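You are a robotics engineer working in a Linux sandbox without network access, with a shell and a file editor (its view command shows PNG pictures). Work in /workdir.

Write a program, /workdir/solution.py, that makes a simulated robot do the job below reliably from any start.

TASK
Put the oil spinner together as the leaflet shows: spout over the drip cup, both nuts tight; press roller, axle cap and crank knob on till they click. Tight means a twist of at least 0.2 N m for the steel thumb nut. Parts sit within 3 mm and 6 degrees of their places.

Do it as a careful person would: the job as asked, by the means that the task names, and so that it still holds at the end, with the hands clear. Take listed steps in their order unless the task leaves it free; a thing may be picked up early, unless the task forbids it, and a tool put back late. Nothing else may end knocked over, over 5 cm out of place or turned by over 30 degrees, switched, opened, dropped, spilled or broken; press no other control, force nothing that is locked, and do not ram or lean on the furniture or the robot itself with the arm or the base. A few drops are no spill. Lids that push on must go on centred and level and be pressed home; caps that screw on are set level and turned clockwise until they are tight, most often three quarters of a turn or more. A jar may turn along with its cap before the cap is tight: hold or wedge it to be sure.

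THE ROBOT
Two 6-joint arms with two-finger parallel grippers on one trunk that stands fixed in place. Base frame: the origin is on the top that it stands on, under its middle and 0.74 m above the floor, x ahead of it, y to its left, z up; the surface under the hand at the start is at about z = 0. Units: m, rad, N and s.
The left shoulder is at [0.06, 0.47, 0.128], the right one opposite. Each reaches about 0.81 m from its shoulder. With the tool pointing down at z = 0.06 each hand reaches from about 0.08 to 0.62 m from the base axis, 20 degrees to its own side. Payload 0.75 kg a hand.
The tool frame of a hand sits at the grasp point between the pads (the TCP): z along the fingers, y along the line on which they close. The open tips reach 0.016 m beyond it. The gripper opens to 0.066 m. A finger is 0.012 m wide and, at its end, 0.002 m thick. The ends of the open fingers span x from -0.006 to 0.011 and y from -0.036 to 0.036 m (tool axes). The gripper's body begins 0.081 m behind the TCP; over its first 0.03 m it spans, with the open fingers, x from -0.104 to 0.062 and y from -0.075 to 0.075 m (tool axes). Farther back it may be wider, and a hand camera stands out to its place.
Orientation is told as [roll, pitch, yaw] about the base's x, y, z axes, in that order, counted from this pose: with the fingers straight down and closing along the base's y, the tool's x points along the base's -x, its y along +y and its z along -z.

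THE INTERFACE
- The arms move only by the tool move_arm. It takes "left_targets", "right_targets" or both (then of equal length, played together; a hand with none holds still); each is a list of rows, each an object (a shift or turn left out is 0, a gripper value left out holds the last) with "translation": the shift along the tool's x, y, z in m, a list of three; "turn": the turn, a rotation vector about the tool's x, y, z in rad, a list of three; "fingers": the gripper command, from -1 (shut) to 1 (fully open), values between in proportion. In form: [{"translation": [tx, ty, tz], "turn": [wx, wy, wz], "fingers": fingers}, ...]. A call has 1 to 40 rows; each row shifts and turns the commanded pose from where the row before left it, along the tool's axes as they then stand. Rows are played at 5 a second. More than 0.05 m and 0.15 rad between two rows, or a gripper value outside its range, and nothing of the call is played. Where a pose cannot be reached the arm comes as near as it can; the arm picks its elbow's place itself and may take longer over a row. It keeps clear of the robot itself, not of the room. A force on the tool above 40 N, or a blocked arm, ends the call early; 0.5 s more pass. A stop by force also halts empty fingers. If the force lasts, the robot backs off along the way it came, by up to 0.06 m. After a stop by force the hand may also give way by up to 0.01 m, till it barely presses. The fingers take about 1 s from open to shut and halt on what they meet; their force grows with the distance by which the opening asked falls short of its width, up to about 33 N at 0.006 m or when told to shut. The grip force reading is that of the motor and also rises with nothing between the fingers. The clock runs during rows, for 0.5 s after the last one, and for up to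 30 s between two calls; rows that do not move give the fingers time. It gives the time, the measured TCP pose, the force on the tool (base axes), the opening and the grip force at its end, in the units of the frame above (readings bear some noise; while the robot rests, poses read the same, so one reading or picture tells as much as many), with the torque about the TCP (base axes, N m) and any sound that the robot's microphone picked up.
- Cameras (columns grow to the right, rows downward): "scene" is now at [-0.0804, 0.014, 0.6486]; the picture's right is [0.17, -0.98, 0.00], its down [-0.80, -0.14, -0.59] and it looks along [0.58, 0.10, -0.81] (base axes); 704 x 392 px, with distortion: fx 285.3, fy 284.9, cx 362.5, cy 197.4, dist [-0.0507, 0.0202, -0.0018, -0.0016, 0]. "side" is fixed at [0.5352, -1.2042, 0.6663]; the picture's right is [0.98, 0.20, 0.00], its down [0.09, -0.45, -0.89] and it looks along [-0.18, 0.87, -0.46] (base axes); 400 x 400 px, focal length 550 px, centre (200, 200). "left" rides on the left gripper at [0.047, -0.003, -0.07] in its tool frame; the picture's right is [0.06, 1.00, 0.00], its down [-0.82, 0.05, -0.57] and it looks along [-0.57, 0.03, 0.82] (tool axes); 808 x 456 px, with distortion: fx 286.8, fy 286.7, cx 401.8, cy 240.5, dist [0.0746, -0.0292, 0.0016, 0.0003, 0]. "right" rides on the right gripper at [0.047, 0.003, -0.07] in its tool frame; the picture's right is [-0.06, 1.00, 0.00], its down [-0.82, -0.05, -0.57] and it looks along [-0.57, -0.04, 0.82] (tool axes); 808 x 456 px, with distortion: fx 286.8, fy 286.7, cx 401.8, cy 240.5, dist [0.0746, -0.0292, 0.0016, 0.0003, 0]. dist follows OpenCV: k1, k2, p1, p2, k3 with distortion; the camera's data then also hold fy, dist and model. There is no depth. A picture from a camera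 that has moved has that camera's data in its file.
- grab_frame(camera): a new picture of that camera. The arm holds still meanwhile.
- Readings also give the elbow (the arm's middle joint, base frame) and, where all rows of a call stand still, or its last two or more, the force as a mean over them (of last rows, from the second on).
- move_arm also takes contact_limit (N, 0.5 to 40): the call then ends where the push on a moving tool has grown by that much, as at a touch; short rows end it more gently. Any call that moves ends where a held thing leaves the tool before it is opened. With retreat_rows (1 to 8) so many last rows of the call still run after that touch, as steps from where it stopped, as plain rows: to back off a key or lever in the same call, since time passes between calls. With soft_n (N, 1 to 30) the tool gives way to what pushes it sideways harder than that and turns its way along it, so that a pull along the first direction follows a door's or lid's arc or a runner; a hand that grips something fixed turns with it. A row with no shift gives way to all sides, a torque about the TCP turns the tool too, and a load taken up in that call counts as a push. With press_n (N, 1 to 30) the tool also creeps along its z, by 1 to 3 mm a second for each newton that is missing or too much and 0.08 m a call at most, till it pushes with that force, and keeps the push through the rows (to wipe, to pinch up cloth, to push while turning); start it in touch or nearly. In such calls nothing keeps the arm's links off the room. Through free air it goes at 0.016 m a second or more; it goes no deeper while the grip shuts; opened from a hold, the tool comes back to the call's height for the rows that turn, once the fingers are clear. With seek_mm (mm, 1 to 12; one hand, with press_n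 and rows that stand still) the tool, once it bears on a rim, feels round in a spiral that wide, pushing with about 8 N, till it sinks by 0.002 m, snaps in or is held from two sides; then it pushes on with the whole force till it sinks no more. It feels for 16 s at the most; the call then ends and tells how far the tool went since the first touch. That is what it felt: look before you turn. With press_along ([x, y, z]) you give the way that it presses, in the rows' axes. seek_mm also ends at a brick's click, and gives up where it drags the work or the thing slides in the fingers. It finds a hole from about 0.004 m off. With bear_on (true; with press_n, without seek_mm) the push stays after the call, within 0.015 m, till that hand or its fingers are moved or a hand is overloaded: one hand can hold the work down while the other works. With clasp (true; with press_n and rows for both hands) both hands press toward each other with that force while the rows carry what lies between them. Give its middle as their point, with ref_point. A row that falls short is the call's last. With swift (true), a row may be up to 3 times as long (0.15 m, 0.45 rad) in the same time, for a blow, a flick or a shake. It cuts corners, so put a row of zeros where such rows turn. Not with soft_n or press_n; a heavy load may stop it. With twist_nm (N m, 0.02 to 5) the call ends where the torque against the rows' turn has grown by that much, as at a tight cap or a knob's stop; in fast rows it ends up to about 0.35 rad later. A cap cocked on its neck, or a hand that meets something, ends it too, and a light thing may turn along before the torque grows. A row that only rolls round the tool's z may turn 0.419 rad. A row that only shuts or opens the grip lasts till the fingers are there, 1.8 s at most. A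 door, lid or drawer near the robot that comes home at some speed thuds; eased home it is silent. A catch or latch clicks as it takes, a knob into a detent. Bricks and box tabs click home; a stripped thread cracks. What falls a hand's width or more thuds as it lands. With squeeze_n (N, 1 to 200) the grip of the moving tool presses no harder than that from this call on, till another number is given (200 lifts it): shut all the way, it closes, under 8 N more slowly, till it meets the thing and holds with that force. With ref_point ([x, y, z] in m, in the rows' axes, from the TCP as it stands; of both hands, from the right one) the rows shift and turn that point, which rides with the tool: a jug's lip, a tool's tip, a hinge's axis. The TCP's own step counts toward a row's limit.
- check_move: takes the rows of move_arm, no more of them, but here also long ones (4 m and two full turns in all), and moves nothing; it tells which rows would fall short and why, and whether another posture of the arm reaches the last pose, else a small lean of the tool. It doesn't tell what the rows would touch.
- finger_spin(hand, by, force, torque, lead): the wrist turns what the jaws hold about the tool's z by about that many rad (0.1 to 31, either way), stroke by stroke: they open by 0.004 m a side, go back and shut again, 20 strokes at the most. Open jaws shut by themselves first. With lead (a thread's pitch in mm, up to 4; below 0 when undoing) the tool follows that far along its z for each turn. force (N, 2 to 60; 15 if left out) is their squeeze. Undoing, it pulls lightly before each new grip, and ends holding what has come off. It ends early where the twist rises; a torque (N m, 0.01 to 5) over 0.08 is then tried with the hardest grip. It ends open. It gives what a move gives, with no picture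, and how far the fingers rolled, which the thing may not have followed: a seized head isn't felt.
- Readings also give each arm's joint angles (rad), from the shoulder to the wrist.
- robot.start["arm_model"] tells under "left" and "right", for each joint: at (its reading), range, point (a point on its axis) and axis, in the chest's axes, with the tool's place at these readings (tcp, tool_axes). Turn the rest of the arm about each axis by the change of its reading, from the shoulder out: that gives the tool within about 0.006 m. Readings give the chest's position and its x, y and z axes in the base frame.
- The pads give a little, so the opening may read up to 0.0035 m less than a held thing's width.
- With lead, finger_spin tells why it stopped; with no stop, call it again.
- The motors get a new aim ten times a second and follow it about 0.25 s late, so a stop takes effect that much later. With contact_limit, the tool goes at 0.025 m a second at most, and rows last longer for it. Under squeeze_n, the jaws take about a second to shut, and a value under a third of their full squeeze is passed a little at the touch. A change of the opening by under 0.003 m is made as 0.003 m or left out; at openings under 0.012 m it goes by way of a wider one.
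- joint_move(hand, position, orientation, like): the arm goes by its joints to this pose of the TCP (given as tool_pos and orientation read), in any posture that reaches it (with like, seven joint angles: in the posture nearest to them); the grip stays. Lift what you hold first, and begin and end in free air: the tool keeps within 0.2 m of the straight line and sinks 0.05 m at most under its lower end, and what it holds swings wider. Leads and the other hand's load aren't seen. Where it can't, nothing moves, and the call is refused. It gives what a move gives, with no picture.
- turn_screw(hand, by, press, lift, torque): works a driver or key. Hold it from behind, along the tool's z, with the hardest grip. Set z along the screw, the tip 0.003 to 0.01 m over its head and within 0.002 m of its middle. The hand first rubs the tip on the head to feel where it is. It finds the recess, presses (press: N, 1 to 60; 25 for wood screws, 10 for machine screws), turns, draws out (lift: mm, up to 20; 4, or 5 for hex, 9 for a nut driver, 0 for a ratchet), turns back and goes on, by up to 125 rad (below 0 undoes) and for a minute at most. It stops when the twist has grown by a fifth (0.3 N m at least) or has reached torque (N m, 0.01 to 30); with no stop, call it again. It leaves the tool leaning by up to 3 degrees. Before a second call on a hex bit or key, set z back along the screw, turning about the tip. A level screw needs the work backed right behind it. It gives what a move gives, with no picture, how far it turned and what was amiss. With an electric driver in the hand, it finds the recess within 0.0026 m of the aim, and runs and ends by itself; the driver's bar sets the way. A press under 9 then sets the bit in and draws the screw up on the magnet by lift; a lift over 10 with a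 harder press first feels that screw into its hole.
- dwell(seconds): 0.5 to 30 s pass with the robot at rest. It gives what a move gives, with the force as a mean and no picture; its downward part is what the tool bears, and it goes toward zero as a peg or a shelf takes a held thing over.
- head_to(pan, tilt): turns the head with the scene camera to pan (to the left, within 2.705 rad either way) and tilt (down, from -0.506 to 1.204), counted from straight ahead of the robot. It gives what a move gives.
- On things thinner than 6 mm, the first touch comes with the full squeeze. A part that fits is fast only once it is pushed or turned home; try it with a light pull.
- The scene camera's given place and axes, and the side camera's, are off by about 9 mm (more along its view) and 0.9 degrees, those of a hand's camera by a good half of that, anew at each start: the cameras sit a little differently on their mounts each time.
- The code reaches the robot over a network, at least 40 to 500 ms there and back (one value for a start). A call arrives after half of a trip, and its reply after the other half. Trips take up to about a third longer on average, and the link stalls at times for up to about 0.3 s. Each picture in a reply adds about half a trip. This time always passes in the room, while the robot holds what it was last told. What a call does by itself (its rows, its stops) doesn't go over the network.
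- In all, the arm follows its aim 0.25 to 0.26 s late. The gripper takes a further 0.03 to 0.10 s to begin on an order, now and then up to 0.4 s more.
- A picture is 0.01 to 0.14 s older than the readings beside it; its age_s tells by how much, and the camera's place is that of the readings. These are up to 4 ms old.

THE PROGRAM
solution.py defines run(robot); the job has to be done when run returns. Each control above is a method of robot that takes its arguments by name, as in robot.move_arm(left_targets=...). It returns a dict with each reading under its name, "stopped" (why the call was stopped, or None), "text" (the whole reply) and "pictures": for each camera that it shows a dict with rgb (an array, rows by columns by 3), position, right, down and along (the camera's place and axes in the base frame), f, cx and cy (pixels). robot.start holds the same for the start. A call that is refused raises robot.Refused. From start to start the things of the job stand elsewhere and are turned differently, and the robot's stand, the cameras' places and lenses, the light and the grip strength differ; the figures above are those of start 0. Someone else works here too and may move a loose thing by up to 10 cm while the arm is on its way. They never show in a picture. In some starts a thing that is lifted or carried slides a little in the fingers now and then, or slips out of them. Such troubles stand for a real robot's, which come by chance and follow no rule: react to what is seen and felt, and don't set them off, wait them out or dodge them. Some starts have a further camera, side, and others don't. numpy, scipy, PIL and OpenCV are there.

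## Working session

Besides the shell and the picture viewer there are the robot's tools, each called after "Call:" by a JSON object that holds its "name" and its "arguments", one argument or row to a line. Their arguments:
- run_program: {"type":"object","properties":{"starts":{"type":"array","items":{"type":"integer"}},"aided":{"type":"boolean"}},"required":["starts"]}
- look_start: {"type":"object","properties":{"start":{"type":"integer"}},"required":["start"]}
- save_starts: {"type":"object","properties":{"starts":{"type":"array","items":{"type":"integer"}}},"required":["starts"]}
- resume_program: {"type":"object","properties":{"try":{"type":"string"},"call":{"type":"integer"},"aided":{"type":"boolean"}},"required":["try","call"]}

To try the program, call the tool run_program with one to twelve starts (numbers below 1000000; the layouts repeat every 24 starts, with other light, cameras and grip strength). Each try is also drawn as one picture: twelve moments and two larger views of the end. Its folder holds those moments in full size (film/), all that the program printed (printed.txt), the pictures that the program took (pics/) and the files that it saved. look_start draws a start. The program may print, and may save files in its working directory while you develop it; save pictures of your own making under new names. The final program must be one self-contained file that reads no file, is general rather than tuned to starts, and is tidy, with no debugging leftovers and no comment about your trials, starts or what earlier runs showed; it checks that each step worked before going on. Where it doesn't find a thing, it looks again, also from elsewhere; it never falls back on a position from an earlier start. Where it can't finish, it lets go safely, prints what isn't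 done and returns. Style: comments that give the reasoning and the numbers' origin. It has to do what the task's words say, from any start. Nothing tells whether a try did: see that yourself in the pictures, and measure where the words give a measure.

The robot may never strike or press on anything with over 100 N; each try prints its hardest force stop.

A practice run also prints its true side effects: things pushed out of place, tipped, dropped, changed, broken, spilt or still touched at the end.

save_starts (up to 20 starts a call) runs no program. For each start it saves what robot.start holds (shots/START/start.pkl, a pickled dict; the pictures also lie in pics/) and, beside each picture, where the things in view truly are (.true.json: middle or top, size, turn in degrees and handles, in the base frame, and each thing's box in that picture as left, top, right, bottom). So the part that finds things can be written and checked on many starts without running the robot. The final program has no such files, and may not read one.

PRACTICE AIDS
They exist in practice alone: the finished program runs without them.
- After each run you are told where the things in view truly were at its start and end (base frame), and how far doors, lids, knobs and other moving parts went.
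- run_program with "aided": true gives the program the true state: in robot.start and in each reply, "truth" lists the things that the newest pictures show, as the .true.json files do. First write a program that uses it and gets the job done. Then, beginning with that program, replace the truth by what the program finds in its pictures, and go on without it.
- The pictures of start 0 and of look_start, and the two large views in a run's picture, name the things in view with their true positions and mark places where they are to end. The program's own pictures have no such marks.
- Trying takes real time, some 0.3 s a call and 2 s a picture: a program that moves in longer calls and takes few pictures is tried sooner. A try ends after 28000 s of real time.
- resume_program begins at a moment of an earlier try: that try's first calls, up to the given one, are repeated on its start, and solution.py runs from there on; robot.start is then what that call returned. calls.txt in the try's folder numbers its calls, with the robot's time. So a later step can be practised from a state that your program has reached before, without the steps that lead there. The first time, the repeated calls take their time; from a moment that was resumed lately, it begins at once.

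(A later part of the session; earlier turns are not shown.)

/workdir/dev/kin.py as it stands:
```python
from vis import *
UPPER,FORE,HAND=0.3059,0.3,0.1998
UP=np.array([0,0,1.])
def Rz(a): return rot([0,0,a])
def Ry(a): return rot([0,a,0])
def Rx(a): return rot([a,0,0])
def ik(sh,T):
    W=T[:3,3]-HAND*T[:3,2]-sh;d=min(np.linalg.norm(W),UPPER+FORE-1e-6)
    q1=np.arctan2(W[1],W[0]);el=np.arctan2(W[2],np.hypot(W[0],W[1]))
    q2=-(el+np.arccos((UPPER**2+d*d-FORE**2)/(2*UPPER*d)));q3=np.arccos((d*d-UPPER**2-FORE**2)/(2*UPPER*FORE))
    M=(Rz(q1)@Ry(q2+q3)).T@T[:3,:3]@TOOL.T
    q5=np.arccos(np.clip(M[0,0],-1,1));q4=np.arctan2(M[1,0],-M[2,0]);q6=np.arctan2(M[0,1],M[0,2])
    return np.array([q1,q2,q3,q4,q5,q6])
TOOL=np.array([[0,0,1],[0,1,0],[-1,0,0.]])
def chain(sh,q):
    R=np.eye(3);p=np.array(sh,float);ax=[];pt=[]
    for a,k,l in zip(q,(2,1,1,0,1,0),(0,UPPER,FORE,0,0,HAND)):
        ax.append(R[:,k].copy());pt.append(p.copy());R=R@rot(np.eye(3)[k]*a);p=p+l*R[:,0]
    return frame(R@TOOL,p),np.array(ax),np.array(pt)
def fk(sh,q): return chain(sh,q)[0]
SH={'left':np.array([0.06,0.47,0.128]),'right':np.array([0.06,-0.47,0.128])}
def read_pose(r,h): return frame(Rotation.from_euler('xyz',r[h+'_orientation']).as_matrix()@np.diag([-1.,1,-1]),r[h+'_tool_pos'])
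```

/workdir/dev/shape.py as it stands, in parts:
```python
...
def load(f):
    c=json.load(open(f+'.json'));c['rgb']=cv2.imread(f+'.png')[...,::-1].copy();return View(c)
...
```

```bash
cd /workdir; cat dev/track.py dev/fing2.py dev/armfit3.py dev/base1.py dev/parts0.py
```

```text
from shape import *
from kin import *
def base_model(p=None):
    z=14
    S=[Slab([(-40,-141.8),(40,-141.8),(129.6,-50),(129.6,59.7),(-129.6,59.7),(-129.6,-50)],0,12.6,'t',12),
       Tube(50,47,49.5,edges='t'),Tube(42,z,47,edges=''),Tube(12.5,49.5,63.4,edges='t'),Tube(4,63.4,101,edges='s'),
       Tube(24.2,z,15.9,0,(0,-108.4),'t'),
       Slab([(-100.4,-70.4),(-43.7,-70.4),(-43.7,-45.7),(-100.4,-45.7)],z,z+0.1,'t',2)]
    for s in (-1,1):
        S+=[Tube(8.5,z,107.2,at=(s*112,0),edges='ts'),Tube(3.9,107.2,168,at=(s*112,0),edges='s'),Tube(3.1,z+15,65,at=(s*10.2,-76.8),edges='s')]
    return S
def visible(v,S,T,mask,dens=300):
    eye=inv(T)[:3,3];o=[s.outline(eye,dens) for s in S];P=np.vstack([a for a,b in o]);Tn=np.vstack([b for a,b in o]);ok=np.ones(len(P),bool)
    for s in S: ok&=~s.hides(eye,P)
    px=v.project(apply(T,P));t=unit(v.project(apply(T,P+1e-4*Tn))-px);n=np.c_[t[:,1],-t[:,0]]
    ok&=(px[:,0]>8)&(px[:,0]<v.w-8)&(px[:,1]>8)&(px[:,1]<v.h-8)
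    ok&=~mask[np.clip(px[:,1].astype(int),0,v.h-1),np.clip(px[:,0].astype(int),0,v.w-1)]
    return P[ok],Tn[ok],px[ok],n[ok]
def track(v,S,T,mask,coarse=True):
    if coarse:
        g=np.sqrt(v.rgb+10);g=cv2.GaussianBlur(g[...,1]-0.5*(g[...,0]+g[...,2]),(0,0),1.5)
        gx,gy=cv2.Sobel(g,cv2.CV_32F,1,0),cv2.Sobel(g,cv2.CV_32F,0,1)
        P,Tn,px,n=visible(v,S,T,mask);X=apply(T,P);best=[]
        for rz in np.radians(np.arange(-6,6.1,2)):
          for rx in np.radians(np.arange(-7,7.1,0.7)):
            Rs=Rotation.from_rotvec([[rx,ry,rz] for ry in np.radians(np.arange(-7,7.1,0.7))]).as_matrix()
            q=v.project(np.einsum('kij,nj->kni',Rs,X));s=np.minimum(abs(v.sample(q,gx)*n[:,0]+v.sample(q,gy)*n[:,1]),1.5).mean(1)
            best.append((s.max(),Rs[s.argmax()]))
        T=frame(max(best,key=lambda b:b[0])[1])@T
    for reach in (9,8,6,5,4,3,3,2,2):
        P,Tn,px,n=visible(v,S,T,mask);d,w=match(v,px,n,reach)
        J=np.stack([((v.project(apply(T@nudge(e*1e-5),P))-px)*n).sum(1)/1e-5 for e in np.eye(6)],1);x=np.zeros(6)
        for k in range(5):
            r=d-J@x;W=w/(1+(r/(0.17*reach))**2);H=J.T@(W[:,None]*J);x=np.linalg.solve(H+np.diag([1e3]*3+[1e4]*3),J.T@(W*d))
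        T=T@nudge(x)
    r=d-J@x
    return T,np.mean((abs(r)<0.7)&(w>0)),len(r),(w>0,None,n,w,None,px,r)
def dataset(run):
    st,LOG=pickle.load(open(run+'/log.pkl','rb'));out=[];cmd={};last=st
    mount={h:inv(read_pose(st,h))@View(st['pictures'][h]).read for h in SH}
    for n,kw,r in LOG:
        if n=='cmd': cmd[kw]=frame(r[1],r[0])
        elif n=='grab_frame':
            h=kw['camera'];out.append(dict(h=h,v=View(r['pictures'][h]),cmd=cmd[h],last=last))
        else: last=r
    b=[t for t in st['truth'] if t['name']=='spinner base'][0];a=np.radians(b['yaw'])
    B=frame(Rz(a),np.array([b['centre'][0],b['centre'][1],0])+Rz(a)@[0,0.041,0])
    return st,out,mount,B
if __name__=='__main__':
    import sys
    for run in sys.argv[1:]:
        st,out,mount,B=dataset(run);S=base_model();res=[]
        for h in SH:
            o=[d for d in out if d['h']==h][3:];mask=fmask([d['v'] for d in o]);line=''
            for d in o:
                T,q,n,dd=track(d['v'],S,inv(d['v'].read)@B,mask)
                res.append(dict(h=h,T=T,q=q,n=n,read=d['v'].read,cmd=d['cmd'],last={k:x for k,x in d['last'].items() if k not in('truth','pictures')}));line+=f' {q:.2f}'
            print(h,line)
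        pickle.dump((res,mount,B),open(run+'/cal.pkl','wb'))
from track import *
np.set_printoptions(linewidth=200,suppress=True,precision=2)
H=pickle.load(open('/tmp/H.pkl','rb'))
def lines(p,w):
    A,B,C,D,A2,B2=p.reshape(-1,3)*MM;P=[];T=[]
    for sg in (1,-1):
        for a,b,lo,hi,n in ((A2,B2,0.2,0.8,8),(B,C,0.06,0.8,20),(A,D,0.08,0.8,20)):
            a=(a+[0,w/2,0])*[1,sg,1];b=(b+[0,w/2,0])*[1,sg,1];u=np.linspace(lo,hi,n)[:,None];P.append(a+u*(b-a));T.append(np.tile(unit(b-a),(n,1)))
    return np.vstack(P),np.vstack(T)
p=np.array([[9.6,1,16],[0.5,0,13.3],[-10,0,-54],[22,15,-33],[9.6,0,16],[0.5,0,13.3]]).ravel().astype(float);p0=p.copy()
# coarse roll about the tool's z from the open picture
Ms=[]
for d in H:
    best=[]
    v,w=d['pics'][2];P,T=lines(p,w);L=v.rgb.mean(2)
    for a in np.radians(np.arange(-3,3.1,0.5)):
      for dy in np.arange(-4,4.1,1):
        for dx in np.arange(-4,4.1,1):
          M=frame(Rz(a),[dx*MM,dy*MM,0])@d['M'];px=v.project(apply(inv(M),P));t=unit(v.project(apply(inv(M),P+1e-4*T))-px);n=np.c_[t[:,1],-t[:,0]]
          best.append((abs(v.sample((px+2*n)[None],L)-v.sample((px-2*n)[None],L)).clip(0,40).mean(),np.degrees(a),dx,dy,M))
    b=max(best,key=lambda b:b[0]);print(b[:4]);Ms.append(b[4])
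for reach in (8,6,5,4,3,2,2):
    data=[]
    for d,M in zip(H,Ms):
        for v,w in d['pics']:
            P,T=lines(p,w);px=v.project(apply(inv(M),P));t=unit(v.project(apply(inv(M),P+1e-4*T))-px);n=np.c_[t[:,1],-t[:,0]]
            e,wt=match(v,px,n,reach,0.8);data.append((px+e[:,None]*n,n,wt))
    def res(x):
        r=[];k=0
        for j,(d,M) in enumerate(zip(H,Ms)):
            M=M@nudge(x[18+6*j:][:6]*1e-3)
            for v,w in d['pics']:
                m,n,wt=data[k];k+=1;r.append(((v.project(apply(inv(M),lines(x[:18],w)[0]))-m)*n).sum(1)*wt)
            E=M@inv(d['M']);E0=M@inv(d['M0']);r.append(np.r_[rotvec(E[:3,:3])/[0.003,0.003,0.1],E[:3,3]/0.0005,rotvec(E0[:3,:3])/0.01])
        r.append((x[:18]-p0)/10);r.append([x[4]*1,x[7]*1])
        return np.concatenate(r)
    s=least_squares(res,np.r_[p,np.zeros(36)],loss='soft_l1',f_scale=0.3,max_nfev=6);p=s.x[:18];Ms=[M@nudge(s.x[18+6*j:][:6]*1e-3) for j,M in enumerate(Ms)]
print(np.median(abs(s.fun)));print(p.reshape(-1,3))
for d,M in zip(H,Ms):
    E=M@inv(d['M']);E0=inv(d['M0'])@M;print(d['h'],'vs arm fit',np.degrees(rotvec(E[:3,:3])),E[:3,3]*1e3,'vs nominal',np.degrees(rotvec(E0[:3,:3])),(M[:3,3]-d['M0'][:3,3])*1e3)
ims=[]
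for v,w in H[1]['pics'][:3]:
    im=cv2.resize(v.raw[...,::-1],None,fx=2,fy=2,interpolation=cv2.INTER_CUBIC)
    for q in v.project(apply(inv(Ms[1]),lines(p,w)[0])): cv2.circle(im,tuple(((q+.5)*2-.5).round().astype(int)),1,(0,255,255),-1)
    ims.append(im[300:800,500:1100][::-1,::-1])
cv2.imwrite('/tmp/a.png',np.hstack(ims))
from track import *
import kin
np.set_printoptions(linewidth=220,suppress=True,precision=2)
H=pickle.load(open('/tmp/H.pkl','rb'))
def fk2(sh,q,L):
    R=np.eye(3);p=np.array(sh,float)
    for a,k,l in zip(q,(2,1,1,0,1,0),(0,UPPER+L[0],FORE+L[1],0,0,HAND)):
        R=R@rot(np.eye(3)[k]*a);p=p+l*R[:,0]
    return frame(R@TOOL,p)
def grav(sh,q):
    T,ax,pt=chain(sh,q);g=np.array([0,0,-9.81])
    m=[(0.8,(pt[1]+pt[2])/2,1),(0.9,(pt[2]+pt[3])/2,2),(0.9,T[:3,3]-0.12*T[:3,2],5)]
    return np.array([sum(ax[j]@np.cross(c-pt[j],k*g) for k,c,l in m if l>=j) for j in range(6)])
for run in ('../runs/005_start0','../runs/005_start4','../runs/005_start5'):
    res,mount,B=pickle.load(open(run+'/cal.pkl','rb'))
    for h in SH:
        D=[d for d in res if d['h']==h]
        for d in D: d['q_']=ik(SH[h],d['read']@inv(mount[h]));d['g']=grav(SH[h],d['q_'])
        q0=np.mean([d['q_'] for d in D],0)
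        def r(x,w):
            out=[]
            for d in D:
                C=fk2(SH[h],d['q_']+x[:6]+x[20:26]*(d['q_']-q0)+x[26:32]*d['g'],x[18:20])@mount[h]@nudge(x[6:12]);Bb=B@nudge(x[12:18])
                E=inv(C)@Bb@inv(d['T']);out+=list(rotvec(E[:3,:3])/0.001)+list(E[:3,3]/0.0005)
            return np.r_[out,x[:6]/0.05,x[6:9]/0.02,x[9:12]/0.01,x[12:14]/w[0],x[14]/0.005,x[15:18]/0.01,x[18:20]/w[1],x[20:26]/w[2],x[26:32]/w[3]]
        z=1e-6
        for name,w in (('plain',(z,z,z,z)),('tilt',(0.01,z,z,z)),('len',(z,.005,z,z)),('gain',(z,z,.02,z)),('grav',(z,z,z,.005))):
            s=least_squares(r,np.zeros(32),args=(w,),loss='soft_l1',x_scale=np.r_[[.01]*12,[w[0]]*2,[.01]*4,[w[1]]*2,[w[2]]*6,[w[3]]*6]);e=s.fun[:6*len(D)].reshape(-1,6);x=s.x
            print(run[-1],h[0],name,round(s.cost),np.degrees(e[:,:3].std(0)*0.001),e[:,3:].std(0)*.5,'base',x[15:18]*1e3,{'plain':np.degrees(x[:6]),'tilt':np.degrees(x[12:14]),'len':x[18:20]*1e3,'gain':x[20:26]*100,'grav':np.degrees(x[27:31])}[name])
import numpy as np, time, pickle
from scipy.spatial.transform import Rotation as Rot
R0=np.diag([-1.,1.,-1.])
def rpy2R(o): return Rot.from_euler('xyz',o).as_matrix()@R0
def R2rpy(R): return Rot.from_matrix(R@R0.T).as_euler('xyz')
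def Rz(a): return Rot.from_rotvec([0,0,a]).as_matrix()
def Ry(a): return Rot.from_rotvec([0,a,0]).as_matrix()
def pose(yaw,tilt=0): return Rz(yaw)@Ry(-tilt)@R0
LOG=[]
class Rec:
    def __init__(s,robot): s.r=robot; s.start=robot.start
    def __getattr__(s,n):
        def f(**kw):
            r=getattr(s.r,n)(**kw); LOG.append((n,kw,r)); return r
        return f
def save(robot): pickle.dump((robot.start,LOG),open('log.pkl','wb'))
class Arm:
    def __init__(s,robot,hand):
        s.r=robot; s.h=hand; s.last=robot.start
        s.p=np.array(robot.start[hand+'_tool_pos']); s.R=rpy2R(robot.start[hand+'_orientation'])
        s.sh=np.array([0.06,0.47 if hand=='left' else -0.47,0.128])
    def az(s,p): return np.arctan2(p[1]-s.sh[1],p[0]-s.sh[0])
    def ok(s,p,R): return np.linalg.norm(np.array(p)-0.2*R[:,2]-s.sh)<0.595
    def meas(s): return np.array(s.last[s.h+'_tool_pos']), rpy2R(s.last[s.h+'_orientation'])
    def go(s,p,R,fingers=None,step=0.04,astep=0.12,hold=1,quiet=True,**kw):
        p=np.array(p,float)
        rv=Rot.from_matrix(s.R.T@R).as_rotvec()
        n=max(1,int(np.ceil(max(np.linalg.norm(p-s.p)/step,np.linalg.norm(rv)/astep))))
        rows=[];Rc=s.R.copy()
        for i in range(n):
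            row={'translation':list(Rc.T@(p-s.p)/n),'turn':list(rv/n)}
            if fingers is not None: row['fingers']=fingers
            rows.append(row); Rc=Rc@Rot.from_rotvec(rv/n).as_matrix()
        rows+= [{'translation':[0,0,0]}]*hold
        s.last=s.r.move_arm(**{s.h+'_targets':rows},**kw)
        s.p=p;s.R=R
        LOG.append(('cmd',s.h,(p,R)))
        m,Rm=s.meas()
        if not quiet or s.last['stopped']: print(s.h,'cmd',p.round(4),'err',((m-p)*1000).round(1),'aerr',np.degrees(Rot.from_matrix(Rm@R.T).as_rotvec()).round(2),'F',s.last[s.h+'_contact_force'],'stop',s.last['stopped'],'t',s.last['time_s'])
        return s.last
    def pic(s): return s.r.grab_frame(camera=s.h)
def truth(st): 
    return st['truth']
from track import *
np.set_printoptions(linewidth=220,suppress=True,precision=2)
H=pickle.load(open('/tmp/H.pkl','rb'))[:2]
st,out,mount,B=dataset('../runs/004_start0')
tr={t['name']:t for t in st['truth'][::-1]}
def cam(d):
    k=H[d['h']=='right'];x=k['x'];return fk(SH[d['h']],ik(SH[d['h']],d['v'].read@inv(mount[d['h']]))+x[:6])@k['M']
masks={h:fmask([d['v'] for d in out if d['h']==h]) for h in SH}
def place(n): t=tr[n];return frame(Rz(np.radians(t['yaw'])),[t['centre'][0],t['centre'][1],0])
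J={'spinner drum':((9,10),lambda p:[Tube(p['r'],0,p['h'],p['ri'],edges='tis'),Tube(p['cr'],2,p['ch'],p['ci'],edges='ti')],dict(r=70,h=80,ri=67.5,cr=16,ch=14,ci=13.2),('r','h')),
'spinner basket':((11,12),lambda p:[Tube(p['r'],0,p['h'],p['ri'],edges='tisb'),Tube(p['cr'],2,p['ch'],edges='ts'),Tube(p['sr'],p['ch'],p['sh'],edges='ts',bevel=.5)],dict(r=58,h=45,ri=55,cr=9,ch=45,sr=4,sh=96),('r',)),
'spinner lid':((13,14),lambda p:[Tube(p['r'],p['h']-2,p['h'],edges='t'),Tube(p['cr'],p['h'],p['ch'],p['ci'],edges='tisb',bevel=.3)],dict(r=72,h=7,cr=13,ch=21,ci=5),('r','ch')),
'drip cup':((17,18),lambda p:[Tube(p['r'],0,p['h'],p['ri'],edges='tib',r0=p['r0'])],dict(r=25,h=28,ri=23.8,r0=21),('r','h')),
'bearing bush':((19,20),lambda p:[Tube(p['r'],0,p['h'],p['ri'],edges='tisb',bevel=.2)],dict(r=11,h=10,ri=4.8),('r',)),
'spacer sleeve':((21,22),lambda p:[Tube(p['r'],0,p['h'],p['ri'],edges='tisb',bevel=.2)],dict(r=9,h=40,ri=4.8),('h',)),
'bridge bar':((23,24,3,2),lambda p:[Slab([(-128,-18),(128,-18),(128,18),(-128,18)],0,p['h'],'tb',3),Tube(p['pr'],p['h'],p['ph'],at=(p['px'],0),edges='ts',bevel=.5)]+[Tube(p['ri'] if x else p['r2'],p['h']-.1,p['h'],at=(x*p['hx'],0),edges='t') for x in(-1,0,1)],dict(h=10,pr=4,ph=41,px=51,ri=5,r2=5,hx=112),()),
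'hand wheel':((25,26),lambda p:[Tube(p['r'],p['t0'],p['t1'],edges='tb'),Tube(p['rr'],0,p['h'],edges='t'),Tube(p['cr'],p['h'],p['ch'],p['ci'],edges='tis'),Tube(p['pr'],p['h'],p['ph'],at=(p['px'],p['py']),edges='ts',bevel=.5)],dict(r=40,t0=2,t1=9,rr=37,h=11,cr=9.5,ch=22,ci=4.6,pr=3,ph=25,px=28,py=0),('r','ph')),
'steel thumb nut':((27,28),lambda p:[Tube(p['r'],0,p['h'],p['ri'],edges='tisb')],dict(r=12.7,h=14,ri=4.3),('h',)),
'drive roller':((29,30),lambda p:[Tube(p['r'],0,p['h'],edges='tsb',bevel=.3)],dict(r=11,h=18),('r',)),
'axle cap':((31,32),lambda p:[Tube(p['r'],0,p['h'],edges='tsb',bevel=.6)],dict(r=9,h=13),('r',))}
ims=[]
for n,(idx,build,par,fixed) in J.items():
    vs=[out[i]['v'] for i in idx];O=place(n)
    if n=='spinner drum': O[1,3]-=0.0;O=O@frame(p=[0,0.013,0])
    Ts=[];S=build(par)
    for i in idx:
        d=out[i];T=inv(cam(d))@O;best=[]
        P,Tn,px,nr=visible(d['v'],S,T,masks[d['h']],500)
        for dx in np.arange(-10,10.1,1):
            for dy in np.arange(-10,10.1,1):
                T2=T@frame(p=[dx*MM,dy*MM,0]);q=d['v'].project(apply(T2,P));best.append((np.linalg.norm(d['v'].sample((q+1.5*nr)[None])-d['v'].sample((q-1.5*nr)[None]),axis=2).clip(0,40).mean(),dx,dy,T2))
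        b=max(best,key=lambda b:b[0]);Ts.append(b[3])
    print(n,b[1:3],end=' ')
    par,Ts,data=fit_shape2(vs,Ts,build,par,fixed,[masks[out[i]['h']] for i in idx],reaches=(7,6,5,4,3,3,2,2),Tprior=(0.003,0.003,0.01,0.005,0.005,0.002))
    k=1;c=vs[k].project(apply(Ts[k],[0,0,tr[n]['size'][2]/2])).astype(int);w=150 if tr[n]['size'][0]>0.1 else 100 if tr[n]['size'][0]>0.04 else 50
    im=draw(vs[k],data[k],300//w,(c[0]-w,max(c[1]-w,0),c[0]+w,max(c[1]-w,0)+2*w));ims.append(cv2.resize(im,(400,400),interpolation=cv2.INTER_AREA))
ims.append(ims[0]*0);cv2.imwrite('/tmp/a.png',np.vstack([np.hstack(ims[i:i+4]) for i in (0,4,8)]))
```

View /workdir/start0/pics/000_scene.png

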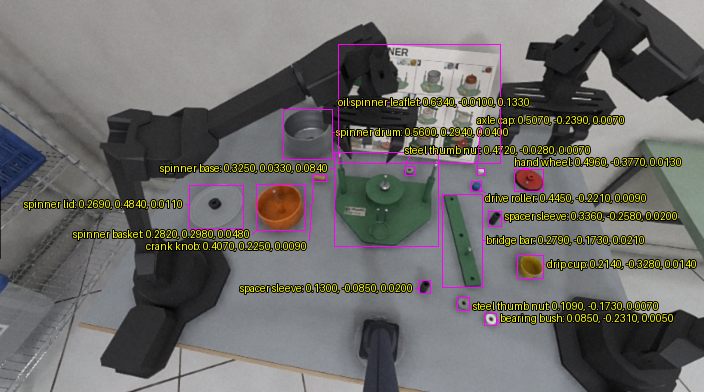

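```bash
cd /workdir; cat > /tmp/lay.py <<'E'
import pickle,json,glob
import numpy as np
for s in range(12):
    seen={}
    L=[]
    for f in sorted(glob.glob(f'shots/{s}/pics/*.true.json')):
        d=json.load(open(f))
        ts=d if isinstance(d,list) else d.get('things',d)
        for t in ts:
            k=(t['name'],tuple(t['centre']))
            if k not in seen: seen[k]=t
    print(s,' | '.join(f"{t['name'].split()[-1]} {t['centre'][0]:.2f},{t['centre'][1]:.2f}"+(f",{t['yaw']:.0f}" if t['name'].split()[-1] in('base','drum','bar','knob','wheel','leaflet') else '') for k,t in sorted(seen.items())))
E
python /tmp/lay.py; ls runs/*; ls runs/004_start0/pics | head -80 | tr '\n' ' '; ls shots/0 shots/0/pics
```

```text
0 cap 0.51,-0.24 | bush 0.09,-0.23 | bar 0.28,-0.17,-169 | knob 0.41,0.23,86 | cup 0.21,-0.33 | roller 0.45,-0.22 | wheel 0.50,-0.38,146 | leaflet 0.63,-0.01,-90 | sleeve 0.13,-0.09 | sleeve 0.34,-0.26 | base 0.33,0.03,-88 | basket 0.28,0.30 | drum 0.56,0.29,95 | lid 0.27,0.48 | nut 0.11,-0.17 | nut 0.47,-0.03
1 cap 0.43,-0.17 | bush 0.37,-0.38 | bar 0.58,-0.39,79 | knob 0.27,0.40,-11 | cup 0.23,-0.21 | roller 0.42,0.00 | wheel 0.09,-0.33,11 | leaflet 0.63,-0.01,-90 | sleeve 0.46,-0.22 | sleeve 0.49,-0.14 | base 0.25,0.00,-90 | basket 0.23,0.24 | drum 0.46,0.35,-4 | lid 0.50,0.54 | nut 0.30,-0.30 | nut 0.49,0.07
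2 cap 0.21,-0.34 | bush 0.17,-0.34 | bar 0.43,-0.31,163 | knob 0.38,0.24,-68 | cup 0.22,-0.14 | roller 0.48,-0.08 | wheel 0.42,-0.18,56 | leaflet 0.63,-0.01,-90 | sleeve 0.17,-0.28 | sleeve 0.27,-0.35 | base 0.33,0.05,-90 | basket 0.23,0.28 | drum 0.58,0.32,-78 | lid 0.57,0.54 | nut 0.05,-0.22 | nut 0.15,0.05
3 cap 0.33,-0.32 | bush 0.23,-0.48 | bar 0.50,-0.33,-87 | knob 0.14,0.34,-76 | cup 0.40,-0.36 | roller 0.48,-0.14 | wheel 0.42,-0.52,-177 | leaflet 0.63,-0.11,-90 | sleeve 0.17,-0.37 | sleeve 0.21,-0.38 | base 0.33,-0.05,-90 | basket 0.13,0.06 | drum 0.58,0.34,172 | lid 0.38,0.39 | nut 0.20,-0.07 | nut 0.29,-0.23
4 cap 0.06,-0.29 | bush 0.43,-0.30 | bar 0.36,-0.23,-98 | knob 0.38,0.12,-152 | cup 0.00,-0.33 | roller 0.27,-0.33 | wheel 0.24,-0.19,-25 | leaflet 0.53,-0.01,-90 | sleeve 0.04,-0.14 | sleeve 0.20,-0.35 | base 0.23,0.05,-90 | basket 0.20,0.29 | drum 0.40,0.32,-160 | lid 0.40,0.51 | nut 0.17,-0.30 | nut 0.28,-0.28
5 cap 0.12,-0.34 | bush 0.40,-0.28 | bar 0.47,-0.24,-83 | knob 0.42,0.30,-135 | cup 0.23,-0.25 | roller 0.49,0.08 | wheel 0.37,-0.17,-70 | leaflet 0.63,-0.01,-91 | sleeve 0.11,-0.27 | sleeve 0.17,-0.18 | base 0.24,0.03,-20 | basket 0.28,0.26 | drum 0.56,0.35,-33 | lid 0.23,0.49 | nut 0.17,-0.38 | nut 0.34,-0.42
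6 cap 0.30,-0.44 | bush 0.22,-0.37 | bar 0.51,-0.36,-44 | knob 0.63,0.36,62 | cup 0.16,0.03 | roller 0.29,-0.34 | wheel 0.36,-0.18,31 | leaflet 0.63,-0.01,-90 | sleeve 0.18,-0.05 | sleeve 0.49,0.00 | base 0.34,0.02,-88 | basket 0.24,0.30 | drum 0.47,0.31,-165 | lid 0.47,0.54 | nut 0.28,-0.29 | nut 0.28,-0.17
7 cap 0.45,-0.01 | bush 0.16,-0.04 | bar 0.52,-0.35,-2 | knob 0.43,0.51,131 | cup 0.04,-0.12 | roller 0.30,-0.35 | wheel 0.38,-0.20,-169 | leaflet 0.63,-0.01,-90 | sleeve 0.19,-0.30 | sleeve 0.52,-0.29 | base 0.29,0.03,90 | basket 0.19,0.31 | drum 0.47,0.35,-142 | lid 0.30,0.48 | nut 0.03,-0.20 | nut 0.49,-0.41
8 cap 0.20,-0.31 | bush 0.27,-0.33 | bar 0.57,-0.37,-102 | knob 0.46,0.53,-70 | cup 0.47,-0.26 | roller 0.48,-0.05 | wheel 0.26,-0.18,105 | leaflet 0.63,-0.01,-90 | sleeve 0.04,-0.12 | sleeve 0.35,-0.30 | base 0.34,0.03,-89 | basket 0.33,0.26 | drum 0.52,0.31,-103 | lid 0.28,0.51 | nut 0.45,-0.38 | nut 0.47,-0.16
9 cap 0.17,-0.20 | bush 0.25,-0.04 | bar 0.20,-0.33,177 | knob 0.48,0.44,-170 | cup 0.11,-0.07 | roller 0.37,-0.35 | wheel 0.41,-0.23,79 | leaflet 0.63,-0.01,-90 | sleeve 0.24,-0.11 | sleeve 0.42,-0.16 | base 0.40,0.07,-82 | basket 0.18,0.21 | drum 0.57,0.31,89 | lid 0.31,0.48 | nut 0.31,-0.27 | nut 0.52,-0.28
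10 cap 0.21,-0.13 | bush 0.61,-0.29 | bar 0.53,-0.40,-175 | knob 0.61,0.42,-127 | cup 0.09,-0.21 | roller 0.20,-0.19 | wheel 0.40,-0.24,-9 | leaflet 0.63,-0.01,-90 | sleeve 0.15,-0.15 | sleeve 0.50,-0.34 | base 0.38,-0.02,2 | basket 0.28,0.26 | drum 0.48,0.32,-172 | lid 0.27,0.49 | nut 0.25,-0.47 | nut 0.31,-0.34
11 cap 0.37,-0.42 | bush 0.31,-0.11 | bar 0.44,-0.09,-95 | knob 0.44,0.15,138 | cup 0.43,-0.29 | roller 0.14,-0.27 | wheel 0.31,-0.19,-93 | leaflet 0.58,-0.01,-90 | sleeve 0.08,-0.02 | sleeve 0.39,-0.36 | base 0.28,0.05,-90 | basket 0.06,0.17 | drum 0.39,0.30,-172 | lid 0.43,0.50 | nut 0.07,-0.14 | nut 0.23,-0.21
runs/002_start0:
calls.txt
film
film.png
pics
printed.txt
solution.py

runs/003_start1:
calls.txt
film
film.png
pics
printed.txt
solution.py

runs/004_start0:
calls.txt
film
film.png
log.pkl
pics
printed.txt
solution.py

runs/005_start0:
cal.pkl
calls.txt
film
film.png
log.pkl
pics
printed.txt
solution.py

runs/005_start4:
cal.pkl
calls.txt
film
film.png
log.pkl
pics
printed.txt
solution.py

runs/005_start5:
cal.pkl
calls.txt
film
film.png
log.pkl
pics
printed.txt
solution.py

runs/006_start0:
calls.txt
film
film.png
log.pkl
pics
printed.txt
solution.py

runs/007_start4:
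calls.txt
film
film.png
pics
printed.txt
solution.py
steps.pkl

runs/008_start4:
calls.txt
film
film.png
pics
printed.txt
solution.py
steps.pkl
000_left.json 000_left.png 000_right.json 000_right.png 000_scene.json 000_scene.png 000_side.json 000_side.png 003_left.json 003_left.png 005_left.json 005_left.png 008_left.json 008_left.png 010_left.json 010_left.png 012_left.json 012_left.png 015_left.json 015_left.png 017_left.json 017_left.png 019_left.json 019_left.png 022_left.json 022_left.png 028_left.json 028_left.png 030_left.json 030_left.png 035_left.json 035_left.png 037_left.json 037_left.png 042_left.json 042_left.png 044_left.json 044_left.png 049_left.json 049_left.png 051_left.json 051_left.png 059_right.json 059_right.png 061_right.json 061_right.png 066_right.json 066_right.png 068_right.json 068_right.png 073_right.json 073_right.png 075_right.json 075_right.png 080_right.json 080_right.png 082_right.json 082_right.png 087_right.json 087_right.png 089_right.json 089_right.png 094_right.json 094_right.png 096_right.json 096_right.png 101_right.json 101_right.png 103_right.json 103_right.png 108_right.json 108_right.png 110_right.json 110_right.png shots/0:
pics
start.pkl

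shots/0/pics:
000_left.json
000_left.png
000_left.true.json
000_right.json
000_right.png
000_right.true.json
000_scene.json
000_scene.png
000_scene.true.json
000_side.json
000_side.png
000_side.true.json
```

```bash
cd /workdir; cat runs/008*/printed.txt | head -60; cat dev/shape.py | head -80; cat dev/mont.py
```

```text
right cmd [ 0.5459 -0.5616  0.2157] err [-7.3 -1.9 -5.1] aerr [ 0.37  1.93 -0.1 ] F [-5.0, 0.8, -1.1] stop stopped in row 2 (right hand): the force on the tool passed its limit at 40 N (the readings are from after the stop); the commanded pose is now the measured one t 25.2
right cmd [ 0.648  -0.5892  0.21  ] err [-100.    10.7    1.3] aerr [ 5.58 23.71 -0.26] F [12.0, -2.8, 8.3] stop stopped in row 5 (right hand): the force on the tool passed its limit at 54 N (the readings are from after the stop); the commanded pose is now the measured one t 104.6
import sys; sys.path.insert(0,'/workdir/dev')
from vis import *
import json,pickle
from scipy.optimize import least_squares
def load(f):
    c=json.load(open(f+'.json'));c['rgb']=cv2.imread(f+'.png')[...,::-1].copy();return View(c)
def fmask(views):
    m=np.max([v.raw.max(2) for v in views],0)<85
    m=cv2.morphologyEx(m.astype(np.uint8),cv2.MORPH_OPEN,np.ones((7,7)))
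    m=cv2.morphologyEx(m,cv2.MORPH_CLOSE,np.ones((25,25)))
    return cv2.dilate(m,np.ones((13,13)))>0
def pts(solids,eye,n0=40):
    o=[s.outline(eye,0,n0) for s in solids];return np.vstack([a for a,b in o]),np.vstack([b for a,b in o]),np.concatenate([np.full(len(a),i) for i,(a,b) in enumerate(o)])
def fit_shape(views,Ts,build,par,fixed=(),mask=None,reaches=(6,5,4,3,3,2,2),n0=40,prior=20.0,Tprior=(0.05,0.02)):
    """Ts: object->camera"""
    names=[k for k in par if k not in fixed];par=dict(par);p0=dict(par);Ts=list(Ts)
    for reach in reaches:
        S=build(par);data=[]
        for v,T in zip(views,Ts):
            eye=inv(T)[:3,3];P,Tn,idx=pts(S,eye,n0);ok=np.ones(len(P),bool)
            for s in S: ok&=~s.hides(eye,P)
            px=v.project(apply(T,P));t=unit(v.project(apply(T,P+1e-4*Tn))-px);n=np.c_[t[:,1],-t[:,0]]
            ok&=(px[:,0]>8)&(px[:,0]<v.w-8)&(px[:,1]>8)&(px[:,1]<v.h-8)
            if mask is not None: ok&=~mask[np.clip(px[:,1].astype(int),0,v.h-1),np.clip(px[:,0].astype(int),0,v.w-1)]
            d,w=match(v,px,n,reach);ok&=w>0
            data.append((ok,px+d[:,None]*n,n,w,idx,px,d))
        def res(x):
            q=dict(par);q.update({k:par[k]+x[i] for i,k in enumerate(names)});S=build(q);r=[]
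            for j,(v,T,(ok,m,n,w,*_)) in enumerate(zip(views,Ts,data)):
                dx=x[len(names)+6*j:][:6]*1e-3;T=T@nudge(dx);P,_,_=pts(S,inv(T)[:3,3],n0)
                r.append((((v.project(apply(T,P))-m)*n).sum(1)*np.sqrt(w))[ok]);r.append(dx/np.repeat(Tprior,3))
            r.append([(q[k]-p0[k])/prior for k in names])
            return np.concatenate(r)
        s=least_squares(res,np.zeros(len(names)+6*len(views)),loss='soft_l1' if reach>3 else 'cauchy',f_scale=0.5 if reach>2 else 0.3,diff_step=None,max_nfev=8,x_scale=1.0)
        for i,k in enumerate(names): par[k]+=s.x[i]
        Ts=[T@nudge(s.x[len(names)+6*j:][:6]*1e-3) for j,T in enumerate(Ts)]
    print('mad',np.median(abs(s.fun)).round(3),{k:round(float(v),2) for k,v in par.items()})
    return par,Ts,data
def draw(v,d,scale=2,box=None):
    ok,m,n,w,idx,px,dd=d
    im=cv2.resize(v.raw[...,::-1],None,fx=scale,fy=scale,interpolation=cv2.INTER_CUBIC)
    for p,e in zip(px[ok],dd[ok]): cv2.circle(im,tuple(((p+0.5)*scale-0.5).round().astype(int)),1,(0,255,255) if abs(e)<0.7 else (0,0,255),-1)
    if box is not None: im=im[box[1]*scale:box[3]*scale,box[0]*scale:box[2]*scale]
    return im[::-1,::-1]
def fit_shape2(views,Ts,build,par,fixed=(),masks=None,reaches=(4,3,3,2,2),n0=40,prior=10.0,Tprior=(0.05,0.02),post=None,quiet=False):
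    names=[k for k in par if k not in fixed];par=dict(par);p0=dict(par);Ts=list(Ts);K=len(names)
    for reach in reaches:
        S=build(par);Sd=[build({**par,k:par[k]+0.05}) for k in names];data=[];blocks=[]
        for j,(v,T) in enumerate(zip(views,Ts)):
            eye=inv(T)[:3,3];P,Tn,idx=pts(S,eye,n0);ok=np.ones(len(P),bool)
            for s in S: ok&=~s.hides(eye,P)
            px=v.project(apply(T,P));t=unit(v.project(apply(T,P+1e-4*Tn))-px);n=np.c_[t[:,1],-t[:,0]]
            ok&=(px[:,0]>8)&(px[:,0]<v.w-8)&(px[:,1]>8)&(px[:,1]<v.h-8)
            if masks is not None: ok&=~masks[j][np.clip(px[:,1].astype(int),0,v.h-1),np.clip(px[:,0].astype(int),0,v.w-1)]
            d,w=match(v,px,n,reach);ok&=w>0
            data.append((ok,px+d[:,None]*n,n,w,idx,px,d))
            Jp=np.stack([((v.project(apply(T@nudge(e*1e-5),P))-px)*n).sum(1)/1e-5 for e in np.eye(6)],1)[ok]
            Js=np.stack([((v.project(apply(T,pts(s,eye,n0)[0]))-px)*n).sum(1)/0.05 for s in Sd],1)[ok]
            blocks.append([Jp,Js,d[ok],w[ok],np.zeros(6)])
        xs=np.zeros(K);Pp=np.diag(1/np.repeat(Tprior,3)**2) if len(Tprior)==2 else np.diag(1/np.array(Tprior)**2)
        for it in range(6):
            H=np.eye(K)/prior**2;g=np.array([p0[k]-par[k] for k in names])/prior**2;st=[]
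            for Jp,Js,d,w,xp in blocks:
                r=d-Jp@xp-Js@xs;W=w/(1+(r/(0.17*reach))**2)
                A=np.linalg.inv(Jp.T@(W[:,None]*Jp)+Pp);Bm=Jp.T@(W[:,None]*Js);a=Jp.T@(W*d)
                H+=Js.T@(W[:,None]*Js)-Bm.T@A@Bm;g+=Js.T@(W*d)-Bm.T@A@a;st.append((A,Bm,a))
            xs=np.linalg.solve(H,g)
            for b,(A,Bm,a) in zip(blocks,st): b[4]=A@(a-Bm@xs)
        for i,k in enumerate(names): par[k]+=xs[i]
        Ts=[T@nudge(b[4]) for T,b in zip(Ts,blocks)]
    r=np.concatenate([d-Jp@xp-Js@xs for Jp,Js,d,w,xp in blocks])
    if not quiet: print('mad',np.median(abs(r)).round(3),{k:round(float(v),2) for k,v in par.items()})
    return par,Ts,data
import sys,cv2,numpy as np
# mont.py out cols scale x0 y0 x1 y1 files...   (hand pictures are turned upright)
a=sys.argv; cols=int(a[2]); s=float(a[3]); x0,y0,x1,y1=map(int,a[4:8])
ims=[]
for f in a[8:]:
    im=cv2.imread(f)[y0:y1,x0:x1]
    if 'left' in f or 'right' in f: im=im[::-1,::-1]
    im=cv2.resize(im,None,fx=s,fy=s,interpolation=cv2.INTER_CUBIC if s>1 else cv2.INTER_AREA)
    cv2.putText(im,f.split('/')[-1][:-4],(3,14),0,0.45,(0,255,255),1); ims.append(im)
while len(ims)%cols: ims.append(ims[0]*0)
cv2.imwrite(a[1],np.vstack([np.hstack(ims[i:i+cols]) for i in range(0,len(ims),cols)]))
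```

```bash
cd /workdir; python dev/mont.py /tmp/a.png 3 0.62 0 0 808 456 runs/004_start0/pics/{028,030,035,037,042,044,049,051}_left.png runs/004_start0/pics/{059,066,073,080,087,094,101}_right.png; ls runs/003_start1/pics runs/002_start0/pics | tr '\n' ' '
```

```text
runs/002_start0/pics: 000_left.json 000_left.png 000_right.json 000_right.png 000_scene.json 000_scene.png 000_side.json 000_side.png 003_scene.json 003_scene.png 005_scene.json 005_scene.png 007_left.json 007_left.png 009_left.json 009_left.png 011_left.json 011_left.png 014_left.json 014_left.png 016_left.json 016_left.png 018_left.json 018_left.png  runs/003_start1/pics: 000_left.json 000_left.png 000_right.json 000_right.png 000_scene.json 000_scene.png 000_side.json 000_side.png 005_left.json 005_left.png 007_left.json 007_left.png 009_left.json 009_left.png 013_left.json 013_left.png 015_left.json 015_left.png 018_left.json 018_left.png 024_right.json 024_right.png 027_right.json 027_right.png 029_right.json 029_right.png 033_right.json 033_right.png 035_right.json 035_right.png 037_right.json 037_right.png 
```

View /tmp/a.png

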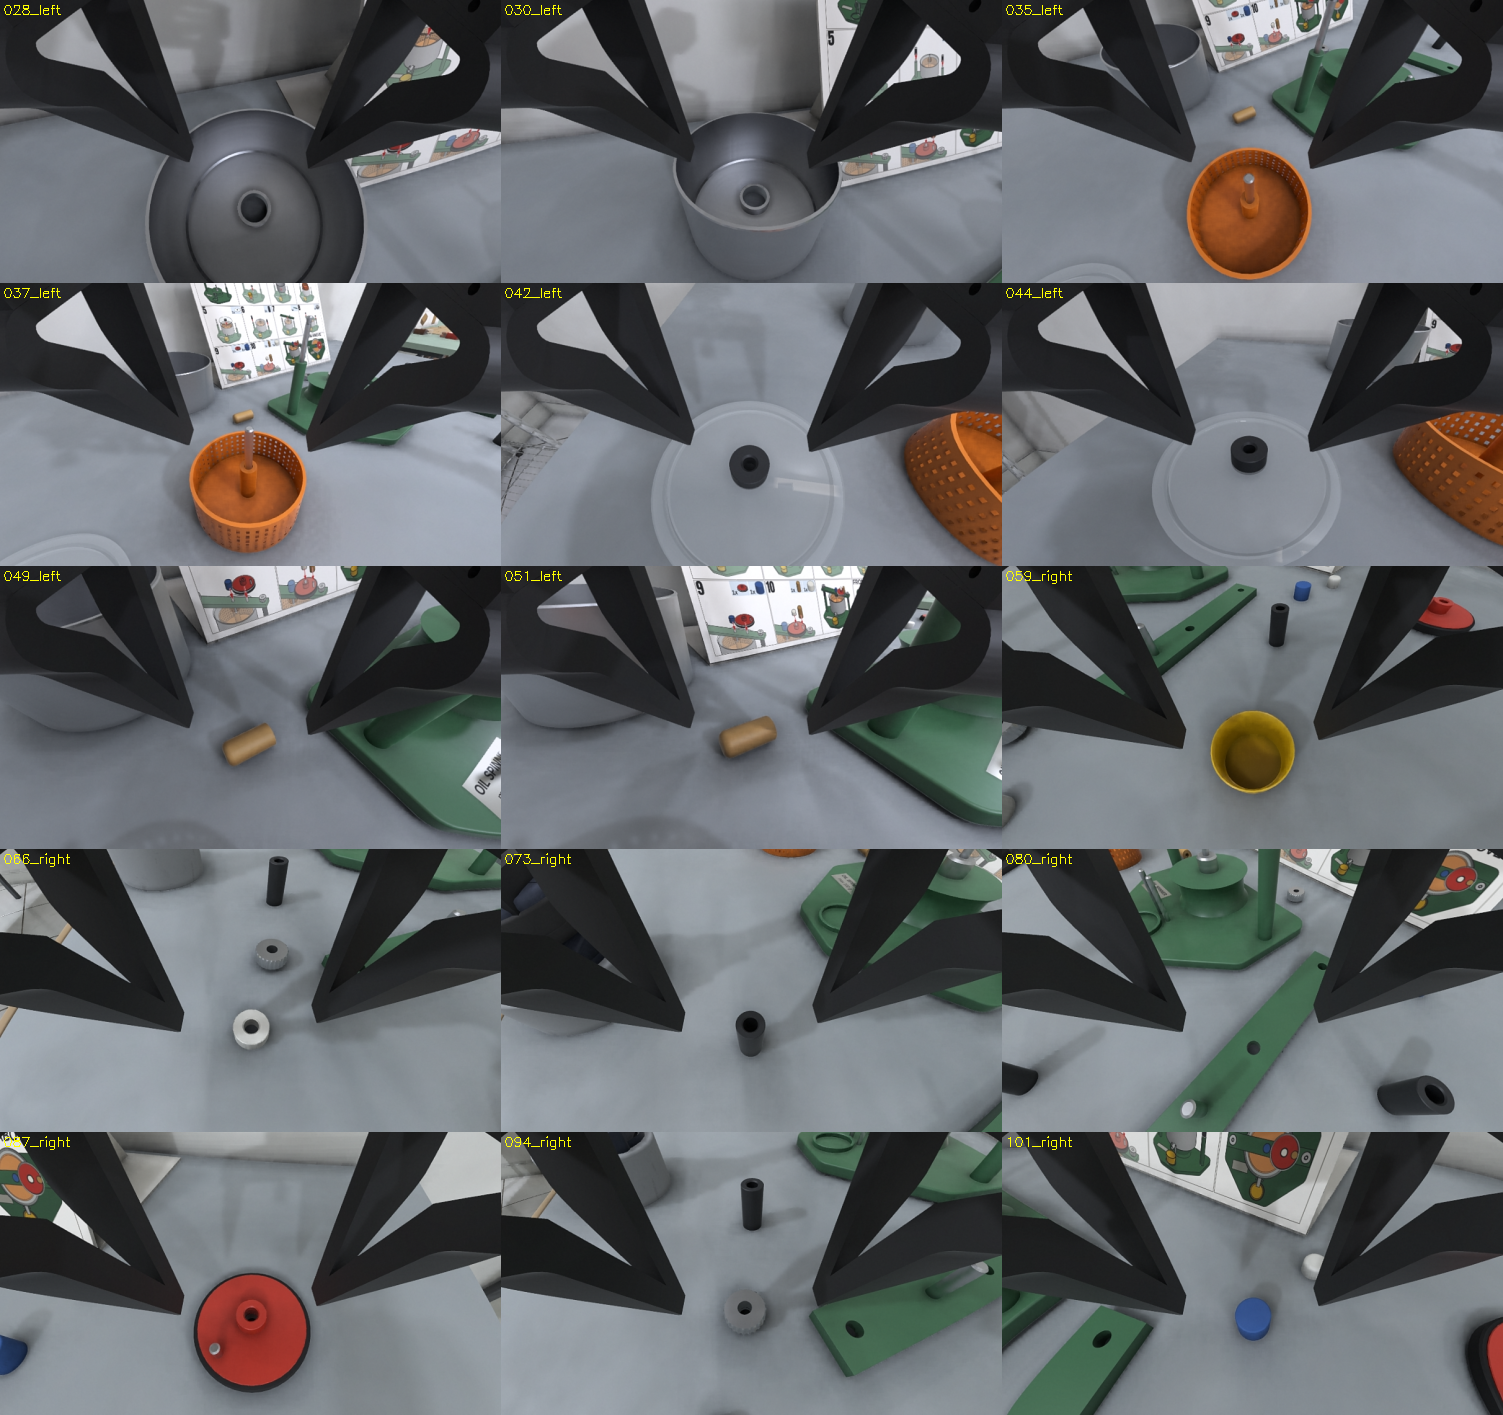

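```bash
cd /workdir; python dev/mont.py /tmp/a.png 3 0.85 0 0 704 392 shots/{1,2,3,4,5,6,7,8,9,10,11}/pics/000_scene.png runs/003_start1/pics/000_scene.png
```

```text
(no output)
```

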